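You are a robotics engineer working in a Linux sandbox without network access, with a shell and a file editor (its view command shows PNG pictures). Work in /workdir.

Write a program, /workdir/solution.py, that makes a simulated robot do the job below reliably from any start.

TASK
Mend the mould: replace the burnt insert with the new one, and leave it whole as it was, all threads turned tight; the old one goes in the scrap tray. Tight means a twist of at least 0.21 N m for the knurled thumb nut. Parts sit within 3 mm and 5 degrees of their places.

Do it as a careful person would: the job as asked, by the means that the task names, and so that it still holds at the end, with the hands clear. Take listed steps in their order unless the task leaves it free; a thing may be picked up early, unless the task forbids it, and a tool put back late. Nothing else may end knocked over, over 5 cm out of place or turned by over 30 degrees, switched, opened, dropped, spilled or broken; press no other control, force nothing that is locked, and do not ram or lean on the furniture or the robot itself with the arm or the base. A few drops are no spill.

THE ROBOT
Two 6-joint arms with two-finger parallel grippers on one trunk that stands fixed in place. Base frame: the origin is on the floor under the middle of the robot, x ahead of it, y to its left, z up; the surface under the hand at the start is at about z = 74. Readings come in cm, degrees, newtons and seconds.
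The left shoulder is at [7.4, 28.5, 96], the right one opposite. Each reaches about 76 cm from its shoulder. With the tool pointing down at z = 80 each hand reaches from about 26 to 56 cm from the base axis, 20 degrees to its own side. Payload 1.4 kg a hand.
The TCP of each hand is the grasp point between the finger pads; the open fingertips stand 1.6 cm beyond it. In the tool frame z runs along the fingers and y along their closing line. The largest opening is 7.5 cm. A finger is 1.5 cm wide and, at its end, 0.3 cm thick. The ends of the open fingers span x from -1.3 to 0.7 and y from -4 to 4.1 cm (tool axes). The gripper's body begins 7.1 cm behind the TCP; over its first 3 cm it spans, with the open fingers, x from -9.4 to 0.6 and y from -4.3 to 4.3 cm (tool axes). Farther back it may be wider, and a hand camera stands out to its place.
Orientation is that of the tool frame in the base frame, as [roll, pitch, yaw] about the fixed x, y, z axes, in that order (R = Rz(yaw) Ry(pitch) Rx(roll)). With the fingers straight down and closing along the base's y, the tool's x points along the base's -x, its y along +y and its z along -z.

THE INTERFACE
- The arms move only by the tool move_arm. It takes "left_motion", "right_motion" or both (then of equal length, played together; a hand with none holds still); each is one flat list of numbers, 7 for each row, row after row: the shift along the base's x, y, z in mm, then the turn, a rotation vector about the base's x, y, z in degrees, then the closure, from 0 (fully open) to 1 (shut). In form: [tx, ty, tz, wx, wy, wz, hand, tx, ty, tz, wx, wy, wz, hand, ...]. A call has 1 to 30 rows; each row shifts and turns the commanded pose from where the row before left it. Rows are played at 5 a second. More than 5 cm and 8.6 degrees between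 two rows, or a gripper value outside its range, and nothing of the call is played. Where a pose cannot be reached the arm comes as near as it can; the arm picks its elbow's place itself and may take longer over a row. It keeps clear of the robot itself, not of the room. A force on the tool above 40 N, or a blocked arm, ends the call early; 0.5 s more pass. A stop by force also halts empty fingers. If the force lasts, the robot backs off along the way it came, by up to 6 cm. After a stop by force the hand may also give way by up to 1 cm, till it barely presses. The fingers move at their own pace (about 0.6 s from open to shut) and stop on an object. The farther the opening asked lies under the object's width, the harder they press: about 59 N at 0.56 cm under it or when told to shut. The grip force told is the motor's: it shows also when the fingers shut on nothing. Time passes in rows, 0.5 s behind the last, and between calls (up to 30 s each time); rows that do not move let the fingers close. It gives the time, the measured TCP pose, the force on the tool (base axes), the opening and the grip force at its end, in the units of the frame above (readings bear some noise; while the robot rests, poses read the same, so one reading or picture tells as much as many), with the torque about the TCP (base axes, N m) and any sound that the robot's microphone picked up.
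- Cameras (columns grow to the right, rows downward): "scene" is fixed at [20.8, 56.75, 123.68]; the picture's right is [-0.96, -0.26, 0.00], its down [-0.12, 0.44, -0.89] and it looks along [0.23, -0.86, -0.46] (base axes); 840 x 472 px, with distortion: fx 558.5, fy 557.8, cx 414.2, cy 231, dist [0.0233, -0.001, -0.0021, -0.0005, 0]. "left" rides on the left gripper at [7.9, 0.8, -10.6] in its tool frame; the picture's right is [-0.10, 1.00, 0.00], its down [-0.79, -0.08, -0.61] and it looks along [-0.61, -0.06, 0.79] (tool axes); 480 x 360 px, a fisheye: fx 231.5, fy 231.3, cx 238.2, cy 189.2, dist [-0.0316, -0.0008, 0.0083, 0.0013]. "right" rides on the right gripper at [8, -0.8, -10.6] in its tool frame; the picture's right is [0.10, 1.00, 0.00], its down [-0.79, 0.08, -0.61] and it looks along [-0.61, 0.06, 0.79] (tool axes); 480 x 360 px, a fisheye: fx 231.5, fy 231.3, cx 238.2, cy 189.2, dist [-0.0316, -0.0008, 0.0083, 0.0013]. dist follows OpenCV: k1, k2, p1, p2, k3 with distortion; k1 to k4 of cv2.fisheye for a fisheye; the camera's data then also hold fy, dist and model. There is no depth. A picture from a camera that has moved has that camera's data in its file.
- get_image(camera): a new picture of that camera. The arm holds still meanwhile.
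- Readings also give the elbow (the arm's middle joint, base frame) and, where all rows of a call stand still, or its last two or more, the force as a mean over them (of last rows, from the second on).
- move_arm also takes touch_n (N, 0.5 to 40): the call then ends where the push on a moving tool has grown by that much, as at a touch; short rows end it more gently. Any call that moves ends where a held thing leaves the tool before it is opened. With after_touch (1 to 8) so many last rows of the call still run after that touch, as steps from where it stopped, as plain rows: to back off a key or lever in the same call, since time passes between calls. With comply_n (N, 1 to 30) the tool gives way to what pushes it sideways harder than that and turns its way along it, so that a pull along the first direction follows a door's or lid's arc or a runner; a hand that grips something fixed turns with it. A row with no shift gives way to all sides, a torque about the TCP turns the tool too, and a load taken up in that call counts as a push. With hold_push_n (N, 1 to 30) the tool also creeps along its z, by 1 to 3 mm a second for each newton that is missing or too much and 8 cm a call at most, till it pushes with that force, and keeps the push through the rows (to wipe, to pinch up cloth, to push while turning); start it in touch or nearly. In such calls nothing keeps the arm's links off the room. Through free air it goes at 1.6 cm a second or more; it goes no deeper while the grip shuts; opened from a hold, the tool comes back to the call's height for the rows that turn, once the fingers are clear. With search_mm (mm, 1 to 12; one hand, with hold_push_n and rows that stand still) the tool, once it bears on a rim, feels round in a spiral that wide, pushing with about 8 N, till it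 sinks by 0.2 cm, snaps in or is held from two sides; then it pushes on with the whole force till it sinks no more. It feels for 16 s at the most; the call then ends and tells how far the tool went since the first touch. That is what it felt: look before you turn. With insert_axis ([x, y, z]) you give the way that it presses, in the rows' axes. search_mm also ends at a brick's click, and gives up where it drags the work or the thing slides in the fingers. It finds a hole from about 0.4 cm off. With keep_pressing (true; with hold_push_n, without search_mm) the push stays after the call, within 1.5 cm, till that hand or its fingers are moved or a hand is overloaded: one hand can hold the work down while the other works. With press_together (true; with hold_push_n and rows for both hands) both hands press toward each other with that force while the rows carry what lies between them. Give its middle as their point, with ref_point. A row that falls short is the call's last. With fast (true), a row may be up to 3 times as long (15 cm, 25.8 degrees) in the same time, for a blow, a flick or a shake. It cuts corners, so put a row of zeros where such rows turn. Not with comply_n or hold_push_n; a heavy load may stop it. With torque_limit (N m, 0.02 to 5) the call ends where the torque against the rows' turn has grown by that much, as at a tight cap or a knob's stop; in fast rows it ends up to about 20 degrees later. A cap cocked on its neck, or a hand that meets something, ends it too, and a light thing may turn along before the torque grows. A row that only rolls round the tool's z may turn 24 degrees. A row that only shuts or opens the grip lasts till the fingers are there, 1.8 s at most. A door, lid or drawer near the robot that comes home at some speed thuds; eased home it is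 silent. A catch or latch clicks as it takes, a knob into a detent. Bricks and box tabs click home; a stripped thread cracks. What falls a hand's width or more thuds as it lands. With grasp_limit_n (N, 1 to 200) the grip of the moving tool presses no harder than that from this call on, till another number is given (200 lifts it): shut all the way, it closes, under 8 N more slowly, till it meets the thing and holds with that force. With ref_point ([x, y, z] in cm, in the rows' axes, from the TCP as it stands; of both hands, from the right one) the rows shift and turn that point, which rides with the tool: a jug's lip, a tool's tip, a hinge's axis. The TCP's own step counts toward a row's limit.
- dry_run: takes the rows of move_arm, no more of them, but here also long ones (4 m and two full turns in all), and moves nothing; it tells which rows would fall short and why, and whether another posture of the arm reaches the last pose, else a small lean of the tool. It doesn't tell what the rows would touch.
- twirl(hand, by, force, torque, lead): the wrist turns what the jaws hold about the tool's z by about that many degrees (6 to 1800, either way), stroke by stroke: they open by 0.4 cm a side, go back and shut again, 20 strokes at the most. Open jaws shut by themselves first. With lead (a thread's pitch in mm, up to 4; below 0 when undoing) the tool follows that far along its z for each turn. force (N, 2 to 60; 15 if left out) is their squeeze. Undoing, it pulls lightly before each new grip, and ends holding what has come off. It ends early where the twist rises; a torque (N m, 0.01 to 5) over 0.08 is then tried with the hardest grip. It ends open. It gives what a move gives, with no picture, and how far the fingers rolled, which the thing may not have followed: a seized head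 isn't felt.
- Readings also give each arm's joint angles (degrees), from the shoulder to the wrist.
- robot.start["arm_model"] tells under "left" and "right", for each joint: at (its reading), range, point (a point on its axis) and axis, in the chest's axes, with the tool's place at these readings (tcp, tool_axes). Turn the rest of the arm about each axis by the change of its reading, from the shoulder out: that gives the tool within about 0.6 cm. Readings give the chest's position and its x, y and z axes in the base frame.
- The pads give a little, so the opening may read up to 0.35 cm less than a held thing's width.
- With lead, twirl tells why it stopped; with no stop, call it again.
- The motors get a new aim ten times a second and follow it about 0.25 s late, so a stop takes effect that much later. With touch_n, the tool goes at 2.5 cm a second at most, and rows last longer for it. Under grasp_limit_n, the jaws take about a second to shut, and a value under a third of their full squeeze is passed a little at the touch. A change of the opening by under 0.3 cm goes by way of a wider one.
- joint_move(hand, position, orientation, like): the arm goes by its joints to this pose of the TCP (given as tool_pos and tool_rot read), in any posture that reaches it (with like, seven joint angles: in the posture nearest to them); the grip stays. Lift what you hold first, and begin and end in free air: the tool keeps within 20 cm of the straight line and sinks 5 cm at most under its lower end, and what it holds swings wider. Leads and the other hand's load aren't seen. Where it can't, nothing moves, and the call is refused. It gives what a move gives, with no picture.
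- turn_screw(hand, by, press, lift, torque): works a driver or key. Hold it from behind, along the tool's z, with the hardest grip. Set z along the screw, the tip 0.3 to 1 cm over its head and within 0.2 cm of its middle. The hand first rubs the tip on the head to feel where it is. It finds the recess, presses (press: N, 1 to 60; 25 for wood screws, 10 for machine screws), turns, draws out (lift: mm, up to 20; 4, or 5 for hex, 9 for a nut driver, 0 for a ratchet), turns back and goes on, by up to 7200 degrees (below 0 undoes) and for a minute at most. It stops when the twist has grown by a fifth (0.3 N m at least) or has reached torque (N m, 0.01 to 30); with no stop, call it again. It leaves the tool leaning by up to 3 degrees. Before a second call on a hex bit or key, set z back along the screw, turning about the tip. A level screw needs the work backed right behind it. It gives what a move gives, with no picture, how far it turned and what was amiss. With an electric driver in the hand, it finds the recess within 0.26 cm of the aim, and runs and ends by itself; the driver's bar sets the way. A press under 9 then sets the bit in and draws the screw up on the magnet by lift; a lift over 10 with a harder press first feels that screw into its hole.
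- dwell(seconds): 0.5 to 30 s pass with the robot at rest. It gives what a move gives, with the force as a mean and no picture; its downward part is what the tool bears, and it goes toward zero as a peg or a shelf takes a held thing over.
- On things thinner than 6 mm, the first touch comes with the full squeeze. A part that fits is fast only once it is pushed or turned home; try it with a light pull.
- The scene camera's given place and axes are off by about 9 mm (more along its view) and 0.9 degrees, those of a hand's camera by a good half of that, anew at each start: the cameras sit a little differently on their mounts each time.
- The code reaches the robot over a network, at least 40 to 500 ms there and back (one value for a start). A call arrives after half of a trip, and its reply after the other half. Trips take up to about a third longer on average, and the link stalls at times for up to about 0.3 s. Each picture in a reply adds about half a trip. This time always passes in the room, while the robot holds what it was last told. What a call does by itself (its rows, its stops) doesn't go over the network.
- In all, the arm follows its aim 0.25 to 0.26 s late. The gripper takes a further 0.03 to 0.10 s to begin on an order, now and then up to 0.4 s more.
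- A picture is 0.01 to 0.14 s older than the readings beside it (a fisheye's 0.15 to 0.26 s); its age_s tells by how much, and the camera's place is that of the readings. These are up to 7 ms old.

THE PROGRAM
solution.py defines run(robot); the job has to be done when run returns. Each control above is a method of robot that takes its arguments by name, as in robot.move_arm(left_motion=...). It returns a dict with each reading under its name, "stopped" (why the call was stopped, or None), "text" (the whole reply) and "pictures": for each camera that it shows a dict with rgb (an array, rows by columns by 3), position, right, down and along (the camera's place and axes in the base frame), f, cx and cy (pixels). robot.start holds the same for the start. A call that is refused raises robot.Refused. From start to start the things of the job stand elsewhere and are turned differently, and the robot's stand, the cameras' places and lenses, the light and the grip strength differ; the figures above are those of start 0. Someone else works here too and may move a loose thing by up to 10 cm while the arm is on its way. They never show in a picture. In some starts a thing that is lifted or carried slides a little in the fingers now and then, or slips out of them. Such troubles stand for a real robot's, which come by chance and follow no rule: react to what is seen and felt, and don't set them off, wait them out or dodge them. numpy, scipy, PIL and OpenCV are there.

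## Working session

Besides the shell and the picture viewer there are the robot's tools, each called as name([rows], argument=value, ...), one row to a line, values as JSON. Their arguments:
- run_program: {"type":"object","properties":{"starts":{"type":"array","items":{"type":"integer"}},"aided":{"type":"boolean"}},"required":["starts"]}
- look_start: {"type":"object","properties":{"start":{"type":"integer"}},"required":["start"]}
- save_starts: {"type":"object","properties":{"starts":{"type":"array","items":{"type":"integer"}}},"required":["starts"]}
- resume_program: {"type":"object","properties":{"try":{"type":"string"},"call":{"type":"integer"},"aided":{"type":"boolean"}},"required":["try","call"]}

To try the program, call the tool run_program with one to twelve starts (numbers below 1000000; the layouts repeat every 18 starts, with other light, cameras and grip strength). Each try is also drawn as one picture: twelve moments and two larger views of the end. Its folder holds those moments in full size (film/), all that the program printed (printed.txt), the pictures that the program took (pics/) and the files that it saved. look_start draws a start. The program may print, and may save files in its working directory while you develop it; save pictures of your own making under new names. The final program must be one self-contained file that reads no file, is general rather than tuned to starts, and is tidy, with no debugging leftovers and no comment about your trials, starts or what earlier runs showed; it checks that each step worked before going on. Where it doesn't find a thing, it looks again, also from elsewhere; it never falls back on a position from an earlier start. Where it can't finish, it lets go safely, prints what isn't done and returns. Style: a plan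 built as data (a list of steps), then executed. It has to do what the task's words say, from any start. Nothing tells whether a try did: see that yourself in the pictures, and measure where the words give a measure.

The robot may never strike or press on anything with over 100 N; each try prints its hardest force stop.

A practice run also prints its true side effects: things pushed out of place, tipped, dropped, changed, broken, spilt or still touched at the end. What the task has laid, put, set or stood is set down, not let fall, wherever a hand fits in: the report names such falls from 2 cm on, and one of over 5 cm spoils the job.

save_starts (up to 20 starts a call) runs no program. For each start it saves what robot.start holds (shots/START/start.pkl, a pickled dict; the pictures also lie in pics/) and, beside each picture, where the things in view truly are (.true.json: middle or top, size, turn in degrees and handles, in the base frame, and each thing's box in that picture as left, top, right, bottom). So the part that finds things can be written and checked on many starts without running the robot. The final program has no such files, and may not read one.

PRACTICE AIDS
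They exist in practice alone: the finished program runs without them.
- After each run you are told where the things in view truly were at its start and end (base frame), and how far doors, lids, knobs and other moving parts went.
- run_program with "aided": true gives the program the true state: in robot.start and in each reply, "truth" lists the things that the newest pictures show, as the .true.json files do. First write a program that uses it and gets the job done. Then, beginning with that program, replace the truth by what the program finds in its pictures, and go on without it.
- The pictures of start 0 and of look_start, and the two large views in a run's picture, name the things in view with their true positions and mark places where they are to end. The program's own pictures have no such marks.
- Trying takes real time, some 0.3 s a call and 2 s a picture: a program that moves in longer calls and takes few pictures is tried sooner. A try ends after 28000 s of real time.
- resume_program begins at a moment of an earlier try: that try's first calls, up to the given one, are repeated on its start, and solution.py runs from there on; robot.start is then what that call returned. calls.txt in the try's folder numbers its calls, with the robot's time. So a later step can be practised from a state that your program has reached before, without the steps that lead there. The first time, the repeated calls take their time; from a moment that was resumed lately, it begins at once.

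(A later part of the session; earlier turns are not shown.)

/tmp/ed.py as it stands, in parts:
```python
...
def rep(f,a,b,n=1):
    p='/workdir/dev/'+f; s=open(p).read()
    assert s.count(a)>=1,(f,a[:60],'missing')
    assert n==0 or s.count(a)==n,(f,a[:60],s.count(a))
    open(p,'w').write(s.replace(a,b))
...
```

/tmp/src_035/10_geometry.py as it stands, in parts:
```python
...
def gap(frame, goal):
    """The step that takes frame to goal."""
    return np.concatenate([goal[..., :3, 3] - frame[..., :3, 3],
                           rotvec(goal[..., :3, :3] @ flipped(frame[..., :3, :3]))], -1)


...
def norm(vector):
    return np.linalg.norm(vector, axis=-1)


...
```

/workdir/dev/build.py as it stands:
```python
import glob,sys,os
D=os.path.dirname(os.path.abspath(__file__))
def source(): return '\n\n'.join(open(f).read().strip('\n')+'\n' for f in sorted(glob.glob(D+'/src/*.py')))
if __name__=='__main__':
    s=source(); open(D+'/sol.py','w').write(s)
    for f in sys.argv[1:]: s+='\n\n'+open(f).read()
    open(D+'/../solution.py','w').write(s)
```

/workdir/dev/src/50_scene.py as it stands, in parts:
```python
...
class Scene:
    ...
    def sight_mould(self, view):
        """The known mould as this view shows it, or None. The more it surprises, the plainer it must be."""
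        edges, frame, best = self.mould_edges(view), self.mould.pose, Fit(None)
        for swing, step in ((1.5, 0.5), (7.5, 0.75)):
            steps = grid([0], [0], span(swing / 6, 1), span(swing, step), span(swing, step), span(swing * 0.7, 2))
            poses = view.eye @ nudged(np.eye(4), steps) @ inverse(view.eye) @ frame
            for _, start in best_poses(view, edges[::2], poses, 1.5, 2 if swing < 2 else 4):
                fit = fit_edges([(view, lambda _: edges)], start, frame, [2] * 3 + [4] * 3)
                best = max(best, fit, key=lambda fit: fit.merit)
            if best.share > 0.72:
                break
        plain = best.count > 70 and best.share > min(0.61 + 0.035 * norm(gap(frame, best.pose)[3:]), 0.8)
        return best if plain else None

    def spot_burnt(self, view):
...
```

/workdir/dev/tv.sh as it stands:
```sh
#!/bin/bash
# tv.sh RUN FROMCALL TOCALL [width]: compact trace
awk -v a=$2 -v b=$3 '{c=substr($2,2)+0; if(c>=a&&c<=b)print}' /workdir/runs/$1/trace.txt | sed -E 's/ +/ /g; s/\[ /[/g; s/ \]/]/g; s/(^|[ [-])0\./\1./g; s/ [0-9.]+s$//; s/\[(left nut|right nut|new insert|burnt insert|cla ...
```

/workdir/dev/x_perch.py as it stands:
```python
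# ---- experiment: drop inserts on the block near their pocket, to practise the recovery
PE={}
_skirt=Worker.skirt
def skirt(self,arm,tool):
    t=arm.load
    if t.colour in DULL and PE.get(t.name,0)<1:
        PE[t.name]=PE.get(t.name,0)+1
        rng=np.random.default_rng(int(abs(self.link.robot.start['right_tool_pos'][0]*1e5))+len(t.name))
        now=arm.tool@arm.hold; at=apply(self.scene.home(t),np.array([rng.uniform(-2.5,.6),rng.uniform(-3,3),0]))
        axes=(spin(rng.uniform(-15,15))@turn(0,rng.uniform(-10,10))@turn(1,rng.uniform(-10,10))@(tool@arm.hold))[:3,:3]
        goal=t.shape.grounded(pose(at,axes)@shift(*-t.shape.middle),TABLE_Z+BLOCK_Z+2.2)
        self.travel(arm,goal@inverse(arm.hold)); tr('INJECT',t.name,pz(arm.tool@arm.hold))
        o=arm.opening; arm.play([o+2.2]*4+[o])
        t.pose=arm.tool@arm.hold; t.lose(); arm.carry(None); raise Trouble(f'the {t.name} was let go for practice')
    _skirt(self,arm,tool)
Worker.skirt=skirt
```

```bash
cd /workdir/dev; cat > /tmp/e.py <<'E'
from ed import *
rep('src/50_scene.py',"""        plain = best.count > 70 and best.share > min(0.61 + 0.035 * norm(gap(frame, best.pose)[3:]), 0.8)
        return best if plain else None
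""","""        plain = best.share > 0.62 and best.count > 70 and best.merit > 45 * min(norm(gap(frame, best.pose)[3:]), 5)
        return best if plain else None
""")
E
PYTHONPATH=.:$PYTHONPATH python3 /tmp/e.py; diff -r /tmp/src_033 src; cat mock.py | head -40 | cut -c1-200
```

```text
diff -r /tmp/src_033/30_shapes.py src/30_shapes.py
53c53
<     the turns that leave it as it is. grips are tool poses for when it stands upright; odd_grips
---
>     the turns that make no difference. grips are tool poses for when it stands upright; odd_grips
157c157
<     return Part((edges, boxes), 3.9, (1.16, 29.2, 0.8), (0, 180),
---
>     return Part((edges, boxes), 3.9, (1.16, 29.2, 0.8), [0],
159c159
<                 [grips_round((0, 0, 2.95), (90, -90), np.arange(-16, 33, 8)), flange],
---
>                 [grips_round((0, 0, 2.95), (90, -90), np.arange(-16, 33, 8)), combined(spin([0, 180]), flange)],
175c175
< LOOKALIKES = {NUT: spin(np.arange(360)), BAR: BAR.alike, INSERT: INSERT.alike,
---
> LOOKALIKES = {NUT: spin(np.arange(360)), BAR: spin([0, 180]), INSERT: INSERT.alike,
diff -r /tmp/src_033/50_scene.py src/50_scene.py
15c15
<     upset tells that it may lie any way up."""
---
>     upset tells that it may lie any way up, and mirages are the poses in which it seemed to lie then."""
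19c19
<         self.pose, self.grade, self.fitted, self.upset = None, 0.0, False, False
---
>         self.pose, self.grade, self.fitted, self.upset, self.mirages = None, 0.0, False, False, []
113a114,116
>     def clearance(self, thing):
>         return apply(thing.pose, thing.shape.points)[:, 2].min() - self.ground(thing)
> 
151c154
<         """The known mould as this view shows it, or None."""
---
>         """The known mould as this view shows it, or None. The more it surprises, the plainer it must be."""
161c164,165
<         return best if best.share > 0.62 and best.count > 70 else None
---
>         plain = best.share > 0.62 and best.count > 70 and best.merit > 45 * min(norm(gap(frame, best.pose)[3:]), 5)
>         return best if plain else None
268a273,279
>     def perches(self, thing):
>         """Poses of an insert that lies any way up on top of the block, round about its pocket."""
>         shape = thing.shape
>         turns = combined(spin(np.arange(0, 360, 15)), [np.eye(4), *shape.falls]) @ shift(*-shape.middle)
>         places = shift(*grid((-1.3, 1.3), (-3.6, -1.2, 1.2, 3.6)).T)
>         return self.home(thing) @ combined(places, shape.grounded(turns, BLOCK_Z - SEAT_Z))
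> 
278,279c289,291
<             elif thing.found and not thing.fitted:
<                 yield [(self.likely_poses(view, thing, thing.pose @ yaws, 1.2, 3), ASKEW)]
---
>             elif not thing.fitted and (thing.found or self.clearance(thing) < 1):
>                 frames = combined(shift(z=span(0 if view.sure else 1.2, 0.6)), thing.pose @ yaws)
>                 yield [(self.likely_poses(view, thing, frames, 1.2, 3), ASKEW)]
285c297,298
<             yield [(self.likely_poses(view, thing, self.wedgings(thing), 1.2, 20), WEDGED)]
---
>             yield [(self.likely_poses(view, thing, frames, reach, 20), WEDGED)
>                    for frames, reach in ((self.wedgings(thing), 1.2), (self.perches(thing), 1.5))]
326c339
<         table, far from its last place and lean, or where something else stood before."""
---
>         table, far from its last place and lean, where something else stood before, or in a mirage."""
333c346,347
<         return 0.4 * cut_off + 0.5 * sunk + strayed + 0.5 * trespass
---
>         refuted = any(norm(apply(mirage, thing.shape.filling) - points).max() < 1 for mirage in thing.mirages)
>         return 0.4 * cut_off + 0.5 * sunk + strayed + 0.5 * trespass + 0.1 * refuted
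349a364,365
>         if thing.shape is BAR and thing.pose is not None and frame[:3, 1] @ thing.pose[:3, 1] < 0:
>             frame = frame @ spin(180)  # its ends look the same, and it is to go back the same way round
diff -r /tmp/src_033/60_moves.py src/60_moves.py
166,167c166
<         sunk = self.scene.ground(thing) - apply(thing.pose, thing.shape.points)[:, 2].min()
<         best, sources = NO_LEG, shift(z=max(sunk, 0)) @ thing.pose @ thing.shape.alike
---
>         best, sources = NO_LEG, shift(z=max(-self.scene.clearance(thing), 0)) @ thing.pose @ thing.shape.alike
260a260
>             thing.mirages += [planned] * bool(thing.upset)
295a296
>         thing.mirages.clear()
386c387
<             if on_table and not self.scene.vacant(view, thing, goal):
---
>             if on_table and view.hold_seen and not self.scene.vacant(view, thing, goal):
"""Offline smoke test: ideal perception, crude contact. python3 mock.py "[0,3]" """
import build,pickle,sys,time,json,glob; exec(build.source())
np.set_printoptions(precision=2,suppress=True,linewidth=200)
class V: sure=hold_seen=True
class R:
    class Refused(Exception): pass
    def __init__(s,st):
        s.start=st; s.r={k:v for k,v in st.items() if k!='pictures'}; s.cmd={}; s.t=0; s.n=0; s.thing=None; s.turn={}
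    def move_arm(s,fast=False,**k):
        (key,rows),=k.items(); side=key[:-7]; arm=s.m.arms[side=='left']; rows=np.array(rows).reshape(-1,7); c=s.cmd.get(side,arm.reading)
        assert len(rows)<=30 and norm(rows[:,:3]).max()<=(150 if fast else 50) and norm(rows[:,3:6]).max()<=(25.8 if fast else 8.6)
        for x in rows: c=nudged(c,np.r_[x[:3]/10,x[3:6]])
        s.cmd[side]=c; q,ok=arm.chain.solve(c[None]); s.t+=.2*len(rows)+.8; s.n+=1
        T=c; o=(1-rows[-1,6])*7.5; th=s.thing; tw=.03
        if not ok[0]: print('   unreachable aim',c[:3,3],q)
        if th and o<s.w and th.shape is NUT and th.fitted|(arm.load is None):
            s.turn[th]=s.turn.get(th,0)+rows[:,5].sum()
            if s.turn[th]<0: tw=min(-s.turn[th]*.015,.5); s.turn[th]=max(s.turn[th],-33)
        if arm.load:
            g,rise=arm.chain.yielding(q,apply(arm.hold,arm.load.shape.middle)); T=arm.chain.forward(q-g*arm.load.shape.weight)[0][0]
            P=T@arm.hold; H=s.m.scene.mould.pose@arm.load.home; at=norm(P[:2,3]-H[:2,3])<1.5
            floor=H[2,3]+(.76 if arm.load.shape is NUT else 0) if at else 74+.4*(norm(P[:2,3]-s.m.scene.tray.pose[:2,3])<5)
            if P[2,3]<floor and not arm.load.fitted: T=arm.chain.forward(q-g*(arm.load.shape.weight-(floor-P[2,3])/rise))[0][0]
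            if arm.load.shape is NUT and arm.load.fitted and s.turn.get(th,0)<2180: T=arm.reading
        s.r[side+'_tool_pos']=T[:3,3]; s.r[side+'_tool_rot']=Rotation.from_matrix(T[:3,:3]).as_euler('xyz',degrees=True)
        j=np.array(s.r[side+'_joint angles']); j[arm.chain.used]=q[0]; s.r[side+'_joint angles']=j
        s.r['time_s']=s.t; s.r[side+'_width']=max(o,s.w-.05) if th else o; s.r[side+'_wrist_torque']=[0,0,tw]
        return dict(s.r,stopped=None,text='')
def look(self,arm,**k):
    if arm.load: arm.load.pose=arm.tool@arm.hold
    return V()
def loc(s,v,t,*a,**k):
    t.note(t.pose,t.home is not None and norm(gap(s.home(t),t.pose)[:3])<1); return True
Worker.look=look; Scene.locate=loc; Scene.vacant=lambda *a:True
Scene.measure_rise=lambda s,v,t:max(r.turn.get(t,0),0)/360*PITCH
_c=Worker.clasp
def clasp(self,arm,thing,grip,*a): r.thing=thing; r.w=thing.shape.widths_in(grip)[1]; _c(arm,thing,grip,*a)
Worker.clasp=staticmethod(lambda *a:clasp(None,*a)); Worker.snug=lambda *a:True
import os; os.chdir('/tmp'); exec(open('/workdir/dev/x_dev.py').read().replace('_look','_look2').replace('def look(','def look2(').replace('Worker.look=look','Worker.look=look2')); V.eye=None
for s in eval(sys.argv[1]):
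```

```bash
cd /workdir/dev; python3 build.py x_dev.py; (timeout 560 python3 mock.py "[0,1,2,3,4,6,7,8]" > /tmp/a0 2>&1 & timeout 560 python3 mock.py "[9,10,11,12,13,15,16,17]" > /tmp/a1 2>&1; wait); cat /tmp/a0 /tmp/a1 | cut -c1-160 | head -50
```

```text
The left nut is turned with 0.50 N m.
The right nut is turned with 0.50 N m.
0 True:145 True:290 True:314 True:344 True:414 True:449 True:634 True:814 True:818 282 20s
The left nut is turned with 0.50 N m.
The right nut is turned with 0.50 N m.
1 True:146 True:304 True:333 True:363 True:429 True:464 True:679 True:865 True:869 314 17s
The left nut is turned with 0.50 N m.
The right nut is turned with 0.50 N m.
2 True:145 True:292 True:321 True:356 True:424 True:459 True:670 True:856 True:860 299 21s
The left nut is turned with 0.50 N m.
The right nut is turned with 0.50 N m.
3 True:146 True:311 True:339 True:400 True:440 True:480 True:663 True:844 True:848 312 30s
The left nut is turned with 0.50 N m.
The right nut is turned with 0.50 N m.
4 True:146 True:292 True:322 True:357 True:424 True:460 True:671 True:857 True:860 299 16s
The left nut is turned with 0.50 N m.
The right nut is turned with 0.50 N m.
6 True:145 True:291 True:320 True:357 True:401 True:438 True:648 True:834 True:837 290 7s
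The left nut is turned with 0.50 N m.
The right nut is turned with 0.50 N m.
7 True:146 True:291 True:321 True:356 True:403 True:440 True:650 True:835 True:839 291 6s
The left nut is turned with 0.50 N m.
The right nut is turned with 0.50 N m.
8 True:146 True:303 True:332 True:392 True:461 True:496 True:710 True:896 True:900 326 34s
The left nut is turned with 0.50 N m.
The right nut is turned with 0.50 N m.
9 True:146 True:287 True:312 True:371 True:448 True:483 True:655 True:836 True:840 290 34s
   unreachable aim [ 31.54 -23.74 102.97] [[11.67  6.99 86.2  85.5  89.68 11.76]]
The left nut is turned with 0.50 N m.
The right nut is turned with 0.50 N m.
10 True:146 True:312 True:340 True:371 True:439 True:479 True:664 True:844 True:848 310 22s
The left nut is turned with 0.50 N m.
The right nut is turned with 0.50 N m.
11 True:146 True:304 True:333 True:395 True:468 True:503 True:717 True:903 True:907 326 39s
The left nut is turned with 0.50 N m.
The right nut is turned with 0.50 N m.
12 True:144 True:302 True:332 True:362 True:400 True:435 True:650 True:836 True:840 304 6s
The left nut is turned with 0.50 N m.
The right nut is turned with 0.50 N m.
13 True:145 True:291 True:322 True:357 True:401 True:439 True:649 True:835 True:839 290 5s
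The left nut is turned with 0.50 N m.
The right nut is turned with 0.50 N m.
15 True:145 True:300 True:329 True:390 True:439 True:474 True:686 True:872 True:876 312 25s
The left nut is turned with 0.50 N m.
The right nut is turned with 0.50 N m.
16 True:145 True:304 True:334 True:365 True:433 True:469 True:684 True:870 True:874 315 13s
   unreachable aim [ 30.79 -24.6  102.67] [[10.27  5.6  88.32 85.5  89.57 10.25]]
The left nut is turned with 0.50 N m.
The right nut is turned with 0.50 N m.
17 True:145 True:311 True:339 True:400 True:442 True:482 True:665 True:846 True:850 312 19s
```

```bash
cd /workdir/dev; echo '{"last":6}' > cfg.json; python3 build.py x_dev.py x_perch.py
```

```text
(no output)
```

run_program(starts=[389,397,398,400,401,402], aided=true)

```text
start 389: the program ran to its end; ended at 811 s after 314 calls; force stops 0; side effects: none; picture: runs/036_start389/film.png
truly, at the start (base frame, cm): insert middle [44.4, -4.5, 78.0], turned -90.0 degrees; insert middle [28.1, -24.0, 76.0], turned 139.0 degrees; insert middle [44.4, -19.5, 78.0], turned -90.0 degrees; insert middle [50.6, -4.5, 78.0], turned 90.0 degrees; insert middle [50.6, -12.0, 78.0], turned 90.0 degrees; insert middle [50.6, -19.5, 78.0], turned 90.0 degrees; clamp bar middle [47.5, -12.0, 80.3], turned -90.0 degrees; knurled thumb nut middle [47.5, 0.8, 80.1], turned -90.0 degrees; knurled thumb nut middle [47.5, -24.8, 80.1], turned -90.0 degrees; burnt insert middle [44.4, -12.0, 78.0], turned -90.0 degrees; mould scrap top [51.4, 12.0, 74.4], turned 117.0 degrees; jaw pad middle [25.5, 13.0, 75.7], turned -87.0 degrees; scrap tray middle [51.4, 12.0, 75.5], turned 117.0 degrees
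truly, at the end (base frame, cm): insert middle [44.4, -4.5, 78.0], turned -90.0 degrees; insert middle [44.4, -12.0, 78.0], turned -91.0 degrees; insert middle [44.4, -19.5, 78.0], turned -90.0 degrees; insert middle [50.6, -4.5, 78.0], turned 90.0 degrees; insert middle [50.6, -12.0, 78.0], turned 90.0 degrees; insert middle [50.6, -19.5, 78.0], turned 90.0 degrees; clamp bar middle [31.0, -4.0, 76.0], turned -93.0 degrees; knurled thumb nut middle [38.1, 9.9, 75.0], turned 7.0 degrees; knurled thumb nut middle [48.0, -34.2, 75.0], turned -72.0 degrees; burnt insert middle [51.3, 12.2, 76.4], turned -99.0 degrees; mould scrap top [51.4, 12.0, 74.4], turned 117.0 degrees; scrap tray middle [51.4, 12.0, 75.5], turned 117.0 degrees; jaw pad middle [25.5, 13.0, 75.7], turned -87.0 degrees; leaflet middle [75.0, -11.0, 87.3], turned -91.0 degrees; lock pin middle [34.0, 68.1, 75.6], turned -90.0 degrees; jaw pad middle [44.5, 68.5, 75.7], turned -90.0 degrees
Trying to put the burnt insert in the scrap tray: the burnt insert was let go for practice.
Trying to put the burnt insert in the scrap tray: the burnt insert lies otherwise than it was seen before.
Trying to fit the new insert: the new insert was let go for practice.
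done

start 397: the program ran to its end; ended at 1412 s after 417 calls; force stops 1, the hardest at 64 N; side effects: none; picture: runs/036_start397/film.png
truly, at the start (base frame, cm): insert middle [44.4, -4.5, 78.0], turned -90.0 degrees; insert middle [38.0, -33.5, 76.0], turned 32.0 degrees; insert middle [44.4, -19.5, 78.0], turned -90.0 degrees; insert middle [50.6, -4.5, 78.0], turned 90.0 degrees; insert middle [50.6, -12.0, 78.0], turned 90.0 degrees; insert middle [50.6, -19.5, 78.0], turned 90.0 degrees; clamp bar middle [47.5, -12.0, 80.3], turned -90.0 degrees; knurled thumb nut middle [47.5, 0.8, 80.1], turned -90.0 degrees; knurled thumb nut middle [47.5, -24.8, 80.1], turned -90.0 degrees; burnt insert middle [44.4, -12.0, 78.0], turned -90.0 degrees; mould scrap top [43.5, 13.3, 74.4], turned 20.0 degrees; jaw pad middle [25.5, 13.0, 75.7], turned -87.0 degrees; scrap tray middle [43.5, 13.3, 75.5], turned 20.0 degrees
truly, at the end (base frame, cm): insert middle [44.4, -4.5, 78.0], turned -90.0 degrees; insert middle [44.6, -12.1, 79.1], turned -69.0 degrees; insert middle [44.4, -19.6, 78.0], turned -89.0 degrees; insert middle [50.7, -4.4, 78.3], turned 90.0 degrees; insert middle [50.5, -12.1, 78.0], turned 90.0 degrees; insert middle [50.6, -19.5, 78.0], turned 90.0 degrees; clamp bar middle [32.0, -13.1, 76.0], turned -90.0 degrees; knurled thumb nut middle [55.7, 16.8, 75.0], turned -58.0 degrees; knurled thumb nut middle [48.3, -34.9, 75.0], turned -74.0 degrees; burnt insert middle [43.7, 13.8, 76.4], turned -118.0 degrees; mould scrap top [43.5, 13.3, 74.4], turned 20.0 degrees; jaw pad middle [25.5, 13.0, 75.7], turned -87.0 degrees; scrap tray middle [43.5, 13.3, 75.5], turned 20.0 degrees; lock pin middle [34.0, 68.1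, 75.6], turned -90.0 degrees; black-tipped post strap middle [45.3, -65.5, 75.9], turned 0.0 degrees; jaw pad middle [44.5, 68.5, 75.7], turned -90.0 degrees
Trying to put the burnt insert in the scrap tray: the burnt insert was let go for practice.
Trying to put the burnt insert in the scrap tray: the burnt insert lies otherwise than it was seen before.
Trying to put the burnt insert in the scrap tray: the burnt insert lies otherwise than it was seen before.
Trying to put the burnt insert in the scrap tray: the burnt insert lies otherwise than it was seen before.
Trying to put the burnt insert in the scrap tray: the fingers did not close on the burnt insert.
Trying to fit the new insert: the new insert was let go for practice.
Trying to fit the new insert: the new insert lies otherwise than it was seen before.
Trying to fit the new insert: the new insert lies otherwise than it was seen before.
Trying to fit the new insert: the fingers did not close on the new insert.
Trying to fit the new insert: the new insert lies otherwise than it was seen before.
Trying to fit the new insert: the new insert lies otherwise than it was seen before.
Trying to fit the new insert: the new insert lies otherwise than it was seen before.
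Trying to fit the new insert: the right arm stopped in row 13 (right hand): the force on the tool passed its limit at 64 N (the readings are from after the stop); the commanded pose is now the measured one.
Trying to fit the new insert: the right arm could not reach its goal.
Trying to fit the new insert: the right arm could not reach its goal.
Trying to fit the new insert: the right arm could not reach its goal.
Trying to fit the new insert: the right arm could not reach its goal.
Trying to fit the new insert: the right arm could not reach its goal.
Trying to fit the new insert: the right arm could not reach its goal.
FAILED at fit the new insert
Trying to take the hands away: the right arm could not reach its goal.
Trying to take the hands away: the right arm could not reach its goal.
Trying to take the hands away: the right arm could not reach its goal.
Trying to take the hands away: the right arm stopped in row 16 (right hand): the arm was blocked; the commanded pose is now the measured one.
Trying to take the hands away: the right arm stopped in row 13 (right hand): the arm was blocked; the commanded pose is now the measured one.

start 398: the program ran to its end; ended at 733 s after 289 calls; force stops 0; side effects: none; picture: runs/036_start398/film.png
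truly, at the start (base frame, cm): insert middle [44.4, 0.5, 78.0], turned -90.0 degrees; insert middle [33.9, -30.6, 76.0], turned 74.0 degrees; insert middle [44.4, -14.5, 78.0], turned -90.0 degrees; insert middle [50.6, 0.5, 78.0], turned 90.0 degrees; insert middle [50.6, -7.0, 78.0], turned 90.0 degrees; insert middle [50.6, -14.5, 78.0], turned 90.0 degrees; clamp bar middle [47.5, -7.0, 80.3], turned -90.0 degrees; knurled thumb nut middle [47.5, 5.8, 80.1], turned -90.0 degrees; knurled thumb nut middle [47.5, -19.8, 80.1], turned -90.0 degrees; burnt insert middle [44.4, -7.0, 78.0], turned -90.0 degrees; mould scrap top [44.4, 20.6, 74.4], turned -54.0 degrees; jaw pad middle [25.5, 18.0, 75.7], turned -87.0 degrees; lock pin middle [34.0, 73.1, 75.6], turned -90.0 degrees; scrap tray middle [44.4, 20.6, 75.5], turned -54.0 degrees; jaw pad middle [44.5, 73.5, 75.7], turned -90.0 degrees; gripper jaw middle [54.0, 73.5, 78.6], turned -90.0 degrees
truly, at the end (base frame, cm): insert middle [44.4, 0.5, 78.0], turned -90.0 degrees; insert middle [44.4, -7.1, 78.0], turned -90.0 degrees; insert middle [44.4, -14.6, 78.0], turned -89.0 degrees; insert middle [50.6, 0.5, 78.0], turned 90.0 degrees; insert middle [50.6, -7.0, 78.0], turned 90.0 degrees; insert middle [50.6, -14.5, 78.0], turned 90.0 degrees; clamp bar middle [30.5, -7.6, 76.0], turned -87.0 degrees; knurled thumb nut middle [32.8, 14.2, 75.0], turned -64.0 degrees; knurled thumb nut middle [47.1, -28.5, 75.0], turned -66.0 degrees; burnt insert middle [44.8, 21.2, 76.7], turned -32.0 degrees; mould scrap top [44.4, 20.6, 74.4], turned -54.0 degrees; jaw pad middle [25.5, 18.0, 75.7], turned -87.0 degrees; leaflet middle [72.1, -16.8, 87.3], turned -108.0 degrees; scrap tray middle [44.4, 20.6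, 75.5], turned -54.0 degrees; lock pin middle [34.0, 73.1, 75.6], turned -90.0 degrees
Trying to put the burnt insert in the scrap tray: the burnt insert was let go for practice.
Trying to fit the new insert: the new insert was let go for practice.
done

start 400: the program ran to its end; ended at 672 s after 289 calls; force stops 0; side effects: none; picture: runs/036_start400/film.png
truly, at the start (base frame, cm): insert middle [44.4, 0.5, 78.0], turned -90.0 degrees; insert middle [27.5, -11.8, 76.0], turned -57.0 degrees; insert middle [44.4, -14.5, 78.0], turned -90.0 degrees; insert middle [50.6, 0.5, 78.0], turned 90.0 degrees; insert middle [50.6, -7.0, 78.0], turned 90.0 degrees; insert middle [50.6, -14.5, 78.0], turned 90.0 degrees; clamp bar middle [47.5, -7.0, 80.3], turned -90.0 degrees; knurled thumb nut middle [47.5, 5.8, 80.1], turned -90.0 degrees; knurled thumb nut middle [47.5, -19.8, 80.1], turned -90.0 degrees; burnt insert middle [44.4, -7.0, 78.0], turned -90.0 degrees; mould scrap top [49.1, 24.0, 74.4], turned -128.0 degrees; jaw pad middle [25.5, 18.0, 75.7], turned -87.0 degrees; scrap tray middle [49.1, 24.0, 75.5], turned -128.0 degrees
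truly, at the end (base frame, cm): insert middle [44.4, 0.5, 78.0], turned -90.0 degrees; insert middle [44.5, -7.1, 78.0], turned -90.0 degrees; insert middle [44.4, -14.6, 78.0], turned -90.0 degrees; insert middle [50.6, 0.5, 78.0], turned 90.0 degrees; insert middle [50.6, -7.0, 78.0], turned 90.0 degrees; insert middle [50.6, -14.5, 78.0], turned 90.0 degrees; clamp bar middle [34.4, -5.9, 76.0], turned -90.0 degrees; knurled thumb nut middle [39.0, 13.8, 75.0], turned -56.0 degrees; knurled thumb nut middle [47.5, -28.5, 75.0], turned -66.0 degrees; burnt insert middle [48.9, 24.2, 76.0], turned -139.0 degrees; mould scrap top [49.1, 24.0, 74.4], turned -128.0 degrees; jaw pad middle [25.5, 18.0, 75.7], turned -87.0 degrees; scrap tray middle [49.1, 24.0, 75.5], turned -128.0 degrees; leaflet middle [74.2, -13.0, 87.3], turned -90.0 degrees; lock pin middle [34.0, 73.1, 75.6], turned -90.0 degrees
Trying to put the burnt insert in the scrap tray: the burnt insert was let go for practice.
Trying to fit the new insert: the new insert was let go for practice.
done

start 401: the program ran to its end; ended at 2541 s after 897 calls; force stops 0; side effects: none; picture: runs/036_start401/film.png
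truly, at the start (base frame, cm): insert middle [44.4, 0.5, 78.0], turned -90.0 degrees; insert middle [34.4, -25.0, 76.0], turned 161.0 degrees; insert middle [44.4, -14.5, 78.0], turned -90.0 degrees; insert middle [50.6, 0.5, 78.0], turned 90.0 degrees; insert middle [50.6, -7.0, 78.0], turned 90.0 degrees; insert middle [50.6, -14.5, 78.0], turned 90.0 degrees; clamp bar middle [47.5, -7.0, 80.3], turned -90.0 degrees; knurled thumb nut middle [47.5, 5.8, 80.1], turned -90.0 degrees; knurled thumb nut middle [47.5, -19.8, 80.1], turned -90.0 degrees; burnt insert middle [44.4, -7.0, 78.0], turned -90.0 degrees; mould scrap top [48.4, 24.8, 74.4], turned -113.0 degrees; jaw pad middle [25.5, 18.0, 75.7], turned -87.0 degrees; scrap tray middle [48.4, 24.8, 75.5], turned -113.0 degrees; black-tipped post strap middle [45.3, -60.5, 75.9], turned 0.0 degrees; pasted negative plate middle [45.3, -68.5, 81.6], turned 0.0 degrees; pasted negative plate middle [45.3, -72.1, 81.6], turned 0.0 degrees
truly, at the end (base frame, cm): insert middle [44.4, 0.5, 78.0], turned -90.0 degrees; insert middle [34.4, -25.0, 76.0], turned 161.0 degrees; insert middle [44.4, -14.5, 78.0], turned -90.0 degrees; insert middle [50.6, 0.5, 78.0], turned 90.0 degrees; insert middle [50.6, -7.0, 78.0], turned 90.0 degrees; insert middle [50.6, -14.5, 78.0], turned 90.0 degrees; clamp bar middle [31.1, -3.0, 76.0], turned -93.0 degrees; knurled thumb nut middle [40.1, 14.7, 75.0], turned -50.0 degrees; knurled thumb nut middle [47.4, -29.5, 75.0], turned -69.0 degrees; burnt insert middle [46.9, -39.5, 76.0], turned 147.0 degrees; mould scrap top [48.4, 24.8, 74.4], turned -113.0 degrees; jaw pad middle [25.5, 18.0, 75.7], turned -87.0 degrees; scrap tray middle [48.4, 24.8, 75.5], turned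 -113.0 degrees; black-tipped post strap middle [45.3, -60.5, 75.9], turned 0.0 degrees; pasted negative plate middle [45.3, -68.5, 81.6], turned 0.0 degrees
Trying to put the burnt insert in the scrap tray: the burnt insert was let go for practice.
Trying to put the burnt insert in the scrap tray: the burnt insert cannot be brought within reach.
Trying to put the burnt insert in the scrap tray: the burnt insert cannot be brought within reach.
Trying to put the burnt insert in the scrap tray: the burnt insert cannot be brought within reach.
Trying to put the burnt insert in the scrap tray: the burnt insert slipped out of the fingers.
Trying to put the burnt insert in the scrap tray: the right arm stopped in row 1 (right hand): the held thing left the tool; the commanded pose is now the measured one.
Trying to put the burnt insert in the scrap tray: the burnt insert cannot be brought within reach.
Trying to put the burnt insert in the scrap tray: the burnt insert slipped out of the fingers.
Trying to put the burnt insert in the scrap tray: the burnt insert cannot be brought within reach.
Trying to put the burnt insert in the scrap tray: something is in the way under the burnt insert.
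Trying to put the burnt insert in the scrap tray: the burnt insert cannot be brought within reach.
Trying to put the burnt insert in the scrap tray: the burnt insert cannot be brought within reach.
Trying to put the burnt insert in the scrap tray: the burnt insert cannot be brought within reach.
Trying to put the burnt insert in the scrap tray: the burnt insert cannot be brought within reach.
FAILED at put the burnt insert in the scrap tray

start 402: the program ran to its end; ended at 813 s after 324 calls; force stops 0; side effects: none; picture: runs/036_start402/film.png
truly, at the start (base frame, cm): insert middle [44.4, 5.5, 78.0], turned -90.0 degrees; insert middle [52.1, -25.7, 76.0], turned 160.0 degrees; insert middle [44.4, -9.5, 78.0], turned -90.0 degrees; insert middle [50.6, 5.5, 78.0], turned 90.0 degrees; insert middle [50.6, -2.0, 78.0], turned 90.0 degrees; insert middle [50.6, -9.5, 78.0], turned 90.0 degrees; clamp bar middle [47.5, -2.0, 80.3], turned -90.0 degrees; knurled thumb nut middle [47.5, 10.8, 80.1], turned -90.0 degrees; knurled thumb nut middle [47.5, -14.8, 80.1], turned -90.0 degrees; burnt insert middle [44.4, -2.0, 78.0], turned -90.0 degrees; mould scrap top [39.0, 20.3, 74.4], turned -93.0 degrees; jaw pad middle [25.5, 23.0, 75.7], turned -87.0 degrees; scrap tray middle [39.0, 20.3, 75.5], turned -93.0 degrees; leaflet middle [73.5, 9.9, 87.3], turned -102.0 degrees
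truly, at the end (base frame, cm): insert middle [44.4, 5.5, 78.0], turned -90.0 degrees; insert middle [44.5, -2.0, 78.0], turned -90.0 degrees; insert middle [44.4, -9.5, 78.0], turned -90.0 degrees; insert middle [50.6, 5.5, 78.0], turned 90.0 degrees; insert middle [50.6, -2.0, 78.0], turned 90.0 degrees; insert middle [50.6, -9.5, 78.0], turned 90.0 degrees; clamp bar middle [31.9, -4.9, 76.0], turned -90.0 degrees; knurled thumb nut middle [51.0, 19.5, 75.0], turned -59.0 degrees; knurled thumb nut middle [42.6, -24.8, 75.0], turned -71.0 degrees; burnt insert middle [39.9, 19.9, 76.4], turned -84.0 degrees; mould scrap top [39.0, 20.3, 74.4], turned -93.0 degrees; jaw pad middle [25.5, 23.0, 75.7], turned -87.0 degrees; scrap tray middle [39.0, 20.3, 75.5], turned -93.0 degrees; leaflet middle [73.5, 9.9, 87.3], turned -102.0 degrees
Trying to put the burnt insert in the scrap tray: the burnt insert was let go for practice.
Trying to fit the new insert: the new insert was let go for practice.
done
```

```bash
cd /workdir/dev; grep -a "INJECT\|route\|righting\|TROUBLE" ../runs/036_start401/trace.txt | sed 's/  */ /g' | cut -d' ' -f3- | cut -c1-170 | sed -n '1,42p'
```

```text
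c150 righting -> clamp bar right cost 5.5 from [47.6 -7.85 82.04] yaw 91 tilt 8 to [32.01 -4.27 77.77] yaw 91 tilt 8 lean 0>0
c173 route -> burnt insert direct True left cost 3.6 from [43.2 -7.68 79.88] yaw 1 tilt 20 to [47.39 23.18 78.14] yaw 68 tilt 20 lean 0>0
c186 INJECT burnt insert [42. -6.44 80.31] yaw -8 tilt -4
c187 TROUBLE the burnt insert was let go for practice
c195 righting -> burnt insert right cost 57.1 from [33.91 -8.43 76.85] yaw 1 tilt 10 to [ 40.36 -34.1 76.69] yaw 41 tilt 10 lean 87>87
c214 righting -> burnt insert right cost 34.2 from [ 40.41 -33.91 76.34] yaw -73 tilt -42 to [ 39.7 -33.33 75.96] yaw -65 tilt 48 lean 90>0
c229 righting -> burnt insert right cost 0.1 from [ 40.04 -34. 78.02] yaw 26 tilt 8 to [ 40.01 -33.99 78.01] yaw 26 tilt 8 lean 0>0
c229 route -> burnt insert direct False right cost 0.1 from [ 40.04 -34. 78.02] yaw 26 tilt 8 to [ 40.01 -33.99 78.01] yaw 26 tilt 8 lean 0>0
c244 righting -> burnt insert right cost 0.1 from [ 39.87 -33.99 78.01] yaw 25 tilt 8 to [ 40.01 -33.99 78.01] yaw 25 tilt 8 lean 0>0
c244 route -> burnt insert direct False right cost 0.1 from [ 39.87 -33.99 78.01] yaw 25 tilt 8 to [ 40.01 -33.99 78.01] yaw 25 tilt 8 lean 0>0
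c259 righting -> burnt insert right cost 0.1 from [ 39.9 -33.96 78.02] yaw 25 tilt 8 to [ 40.01 -33.99 78.01] yaw 25 tilt 8 lean 0>0
c259 route -> burnt insert direct False right cost 0.1 from [ 39.9 -33.96 78.02] yaw 25 tilt 8 to [ 40.01 -33.99 78.01] yaw 25 tilt 8 lean 0>0
c276 righting -> burnt insert right cost 0.0 from [ 39.96 -33.97 78.01] yaw 25 tilt 8 to [ 40.01 -33.99 78.01] yaw 25 tilt 8 lean 0>0
c276 route -> burnt insert direct False right cost 0.0 from [ 39.96 -33.97 78.01] yaw 25 tilt 8 to [ 40.01 -33.99 78.01] yaw 25 tilt 8 lean 0>0
c292 TROUBLE the burnt insert cannot be brought within reach
c293 righting -> burnt insert right cost 0.1 from [ 39.77 -33.96 78.02] yaw 26 tilt 8 to [ 40.01 -33.99 78.01] yaw 26 tilt 8 lean 0>0
c293 route -> burnt insert direct False right cost 0.1 from [ 39.77 -33.96 78.02] yaw 26 tilt 8 to [ 40.01 -33.99 78.01] yaw 26 tilt 8 lean 0>0
c308 righting -> burnt insert right cost 0.1 from [ 39.9 -33.96 78.01] yaw 26 tilt 8 to [ 40.01 -33.99 78.01] yaw 26 tilt 8 lean 0>0
c308 route -> burnt insert direct False right cost 0.1 from [ 39.9 -33.96 78.01] yaw 26 tilt 8 to [ 40.01 -33.99 78.01] yaw 26 tilt 8 lean 0>0
c323 righting -> burnt insert right cost 0.1 from [ 39.91 -34.04 78.01] yaw 25 tilt 8 to [ 40.01 -33.99 78.01] yaw 25 tilt 8 lean 0>0
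c323 route -> burnt insert direct False right cost 0.1 from [ 39.91 -34.04 78.01] yaw 25 tilt 8 to [ 40.01 -33.99 78.01] yaw 25 tilt 8 lean 0>0
c338 righting -> burnt insert right cost 0.1 from [ 39.85 -33.99 78.01] yaw 25 tilt 8 to [ 40.01 -33.99 78.01] yaw 25 tilt 8 lean 0>0
c338 route -> burnt insert direct False right cost 0.1 from [ 39.85 -33.99 78.01] yaw 25 tilt 8 to [ 40.01 -33.99 78.01] yaw 25 tilt 8 lean 0>0
c353 TROUBLE the burnt insert cannot be brought within reach
c354 righting -> burnt insert right cost 0.1 from [ 39.92 -33.93 78.02] yaw 25 tilt 8 to [ 40.01 -33.99 78.01] yaw 25 tilt 8 lean 0>0
c354 route -> burnt insert direct False right cost 0.1 from [ 39.92 -33.93 78.02] yaw 25 tilt 8 to [ 40.01 -33.99 78.01] yaw 25 tilt 8 lean 0>0
c369 righting -> burnt insert right cost 0.1 from [ 39.95 -33.9 78.02] yaw 25 tilt 8 to [ 40.01 -33.99 78.01] yaw 25 tilt 8 lean 0>0
c369 route -> burnt insert direct False right cost 0.1 from [ 39.95 -33.9 78.02] yaw 25 tilt 8 to [ 40.01 -33.99 78.01] yaw 25 tilt 8 lean 0>0
c384 righting -> burnt insert right cost 0.0 from [ 39.99 -34.01 78.01] yaw 25 tilt 8 to [ 40.01 -33.99 78.01] yaw 25 tilt 8 lean 0>0
c384 route -> burnt insert direct False right cost 0.0 from [ 39.99 -34.01 78.01] yaw 25 tilt 8 to [ 40.01 -33.99 78.01] yaw 25 tilt 8 lean 0>0
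righting -> burnt insert right cost 0.0 from [ 39.95 -34. 78.01] yaw 25 tilt 8 to [ 40.01 -33.99 78.01] yaw 25 tilt 8 lean 0>0
route -> burnt insert direct False right cost 0.0 from [ 39.95 -34. 78.01] yaw 25 tilt 8 to [ 40.01 -33.99 78.01] yaw 25 tilt 8 lean 0>0
TROUBLE the burnt insert cannot be brought within reach
righting -> burnt insert right cost 0.1 from [ 39.88 -34.06 78.01] yaw 25 tilt 8 to [ 40.01 -33.99 78.01] yaw 25 tilt 8 lean 0>0
route -> burnt insert direct False right cost 0.1 from [ 39.88 -34.06 78.01] yaw 25 tilt 8 to [ 40.01 -33.99 78.01] yaw 25 tilt 8 lean 0>0
TROUBLE the burnt insert slipped out of the fingers
TROUBLE the right arm stopped in row 1 (right hand): the held thing left the tool; the commanded pose is now the measured one
righting -> burnt insert right cost 5.6 from [ 39.18 -33.97 77.88] yaw 25 tilt 20 to [ 39.72 -34.28 77.88] yaw 45 tilt 20 lean 0>0
route -> burnt insert direct False right cost 5.6 from [ 39.18 -33.97 77.88] yaw 25 tilt 20 to [ 39.72 -34.28 77.88] yaw 45 tilt 20 lean 0>0
righting -> burnt insert right cost 0.2 from [ 39.83 -33.88 78.01] yaw 46 tilt 8 to [ 40.01 -33.99 78.01] yaw 46 tilt 8 lean 0>0
route -> burnt insert direct False right cost 0.2 from [ 39.83 -33.88 78.01] yaw 46 tilt 8 to [ 40.01 -33.99 78.01] yaw 46 tilt 8 lean 0>0
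righting -> burnt insert right cost 0.4 from [ 39.91 -33.84 78.05] yaw 45 tilt 9 to [ 40.01 -33.99 78.01] yaw 45 tilt 8 lean 1>0
```

```bash
cd /workdir/dev; grep -a -n "64 N" ../runs/036_start397/trace.txt | head -2 | cut -c1-60; c=$(grep -a "64 N" ../runs/036_start397/trace.txt | head -1 | awk '{print substr($2,2)}'); ./tv.sh 036_start397 $((c-9)) 999 200 | head -50
```

```text
333:1146.9 c375     !! ['stopped in row 13 (right hand): the
334:1148.6 c376   TROUBLE the right arm stopped in row 13 (r
c368 look r [44.97 -11.73 83.72] yaw 92 tilt -32 .84/234 [.05 -.04 -.02 .05 -.01 -.06]
c368 locate -> new insert True .89 < A0.92 W0.96 W0.89> [T [44.6, -12.1, 79.1] yaw -69.0 tilt 65 est-true [.12 -.49 .4] lean 80.5]
c371 settle -> miss [-.23 -.1 . -1.44 2.11 .27] lead [-.63 -.46 .37 -1. 1. -.28]
c372 look r [44.86 -11.5 83.38] yaw 93 tilt -31 .89/259 [-.08 .15 -.03 .2 .25 .38]
c372 locate -> new insert True .87 < A0.90 W0.95 W0.89> [T [44.6, -12.1, 79.1] yaw -69.0 tilt 65 est-true [-.16 -.41 -.25] lean 80.8]
c372 TROUBLE the new insert lies otherwise than it was seen before
c372 recover 
c373 righting -> new insert right cost 56.3 from [44.39 -11.36 79.7] yaw -76 tilt 0 to [37.37 -34.02 77.25] yaw 84 tilt 0 lean 81>81
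c373 approach new insert
c375 !! ['stopped in row 13 (right hand): the force on the tool passed its limit at 64 N (the readings are from after the stop); the commanded pose is now the measured one']
c376 TROUBLE the right arm stopped in row 13 (right hand): the force on the tool passed its limit at 64 N (the readings are from after the stop); the commanded pose is now the measured one
c376 recover 
c378 righting -> new insert right cost 56.3 from [44.54 -11.61 79.7] yaw 134 tilt -0 to [37.32 -33.74 77.25] yaw -66 tilt -0 lean 81>81
c378 approach new insert
c380 !! ['right hand out of reach, approached as far as the arm can: row 2 (row 2: joint 3 at its end (1 is at the shoulder); short by .7 cm and 3.0 degrees)']
c381 TROUBLE the right arm could not reach its goal
c381 recover 
c382 righting -> new insert right cost 56.3 from [44.33 -11.4 79.7] yaw -46 tilt 0 to [38.79 -33.7 77.25] yaw 94 tilt 0 lean 81>81
c382 approach new insert
c384 !! ['right hand out of reach, approached as far as the arm can: row 3 (row 3: joint 3, 4 at its end (1 is at the shoulder); short by .7 cm and 5.0 degrees)']
c385 TROUBLE the right arm could not reach its goal
c385 recover 
c386 righting -> new insert right cost 56.4 from [44.32 -11.61 79.7] yaw 44 tilt -0 to [38.8 -33.7 77.25] yaw -116 tilt -0 lean 81>81
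c386 approach new insert
c388 !! ['right hand out of reach, approached as far as the arm can: row 2 (row 2: joint 3, 4 at its end (1 is at the shoulder); short by 3.0 cm and 3.0 degrees)']
c389 TROUBLE the right arm could not reach its goal
c389 recover 
c390 righting -> new insert right cost 56.4 from [44.29 -11.54 79.7] yaw 14 tilt -0 to [38.06 -33.87 77.25] yaw 94 tilt -0 lean 81>81
c390 approach new insert
c392 !! ['right hand out of reach, approached as far as the arm can: row 2 (row 2: joint 3, 4 at its end (1 is at the shoulder); short by 1.9 cm and 5.0 degrees)']
c393 TROUBLE the right arm could not reach its goal
c393 recover 
c394 righting -> new insert right cost 56.4 from [44.29 -11.46 79.7] yaw -16 tilt 0 to [38.36 -35.19 77.25] yaw 104 tilt 0 lean 81>81
c394 approach new insert
c396 !! ['right hand out of reach, approached as far as the arm can: row 2 (row 2: joint 3, 4 at its end (1 is at the shoulder); short by 1.0 cm and 5.0 degrees)']
c397 TROUBLE the right arm could not reach its goal
c397 recover 
c398 righting -> new insert right cost 56.9 from [44.5 -11.64 79.7] yaw 119 tilt -0 to [37.36 -33.73 77.25] yaw -81 tilt -0 lean 81>81
c398 approach new insert
c400 !! ['right hand out of reach, approached as far as the arm can: row 2 (row 2: joint 3, 4 at its end (1 is at the shoulder); short by .8 cm and 5.0 degrees)']
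c401 TROUBLE the right arm could not reach its goal
c401 recover 
c403 !! ['right hand out of reach, approached as far as the arm can: row 2 (row 2: joint 3, 4 at its end (1 is at the shoulder); short by 2.8 cm and 3.0 degrees)']
c404 TROUBLE the right arm could not reach its goal
c404 recover 
c405 recover 
c406 !! ['right hand out of reach, approached as far as the arm can: row 2 (row 2: joint 3, 4 at its end (1 is at the shoulder); short by 2.8 cm and 3.0 degrees)']
c407 TROUBLE the right arm could not reach its goal
c407 recover 
c408 recover 
```

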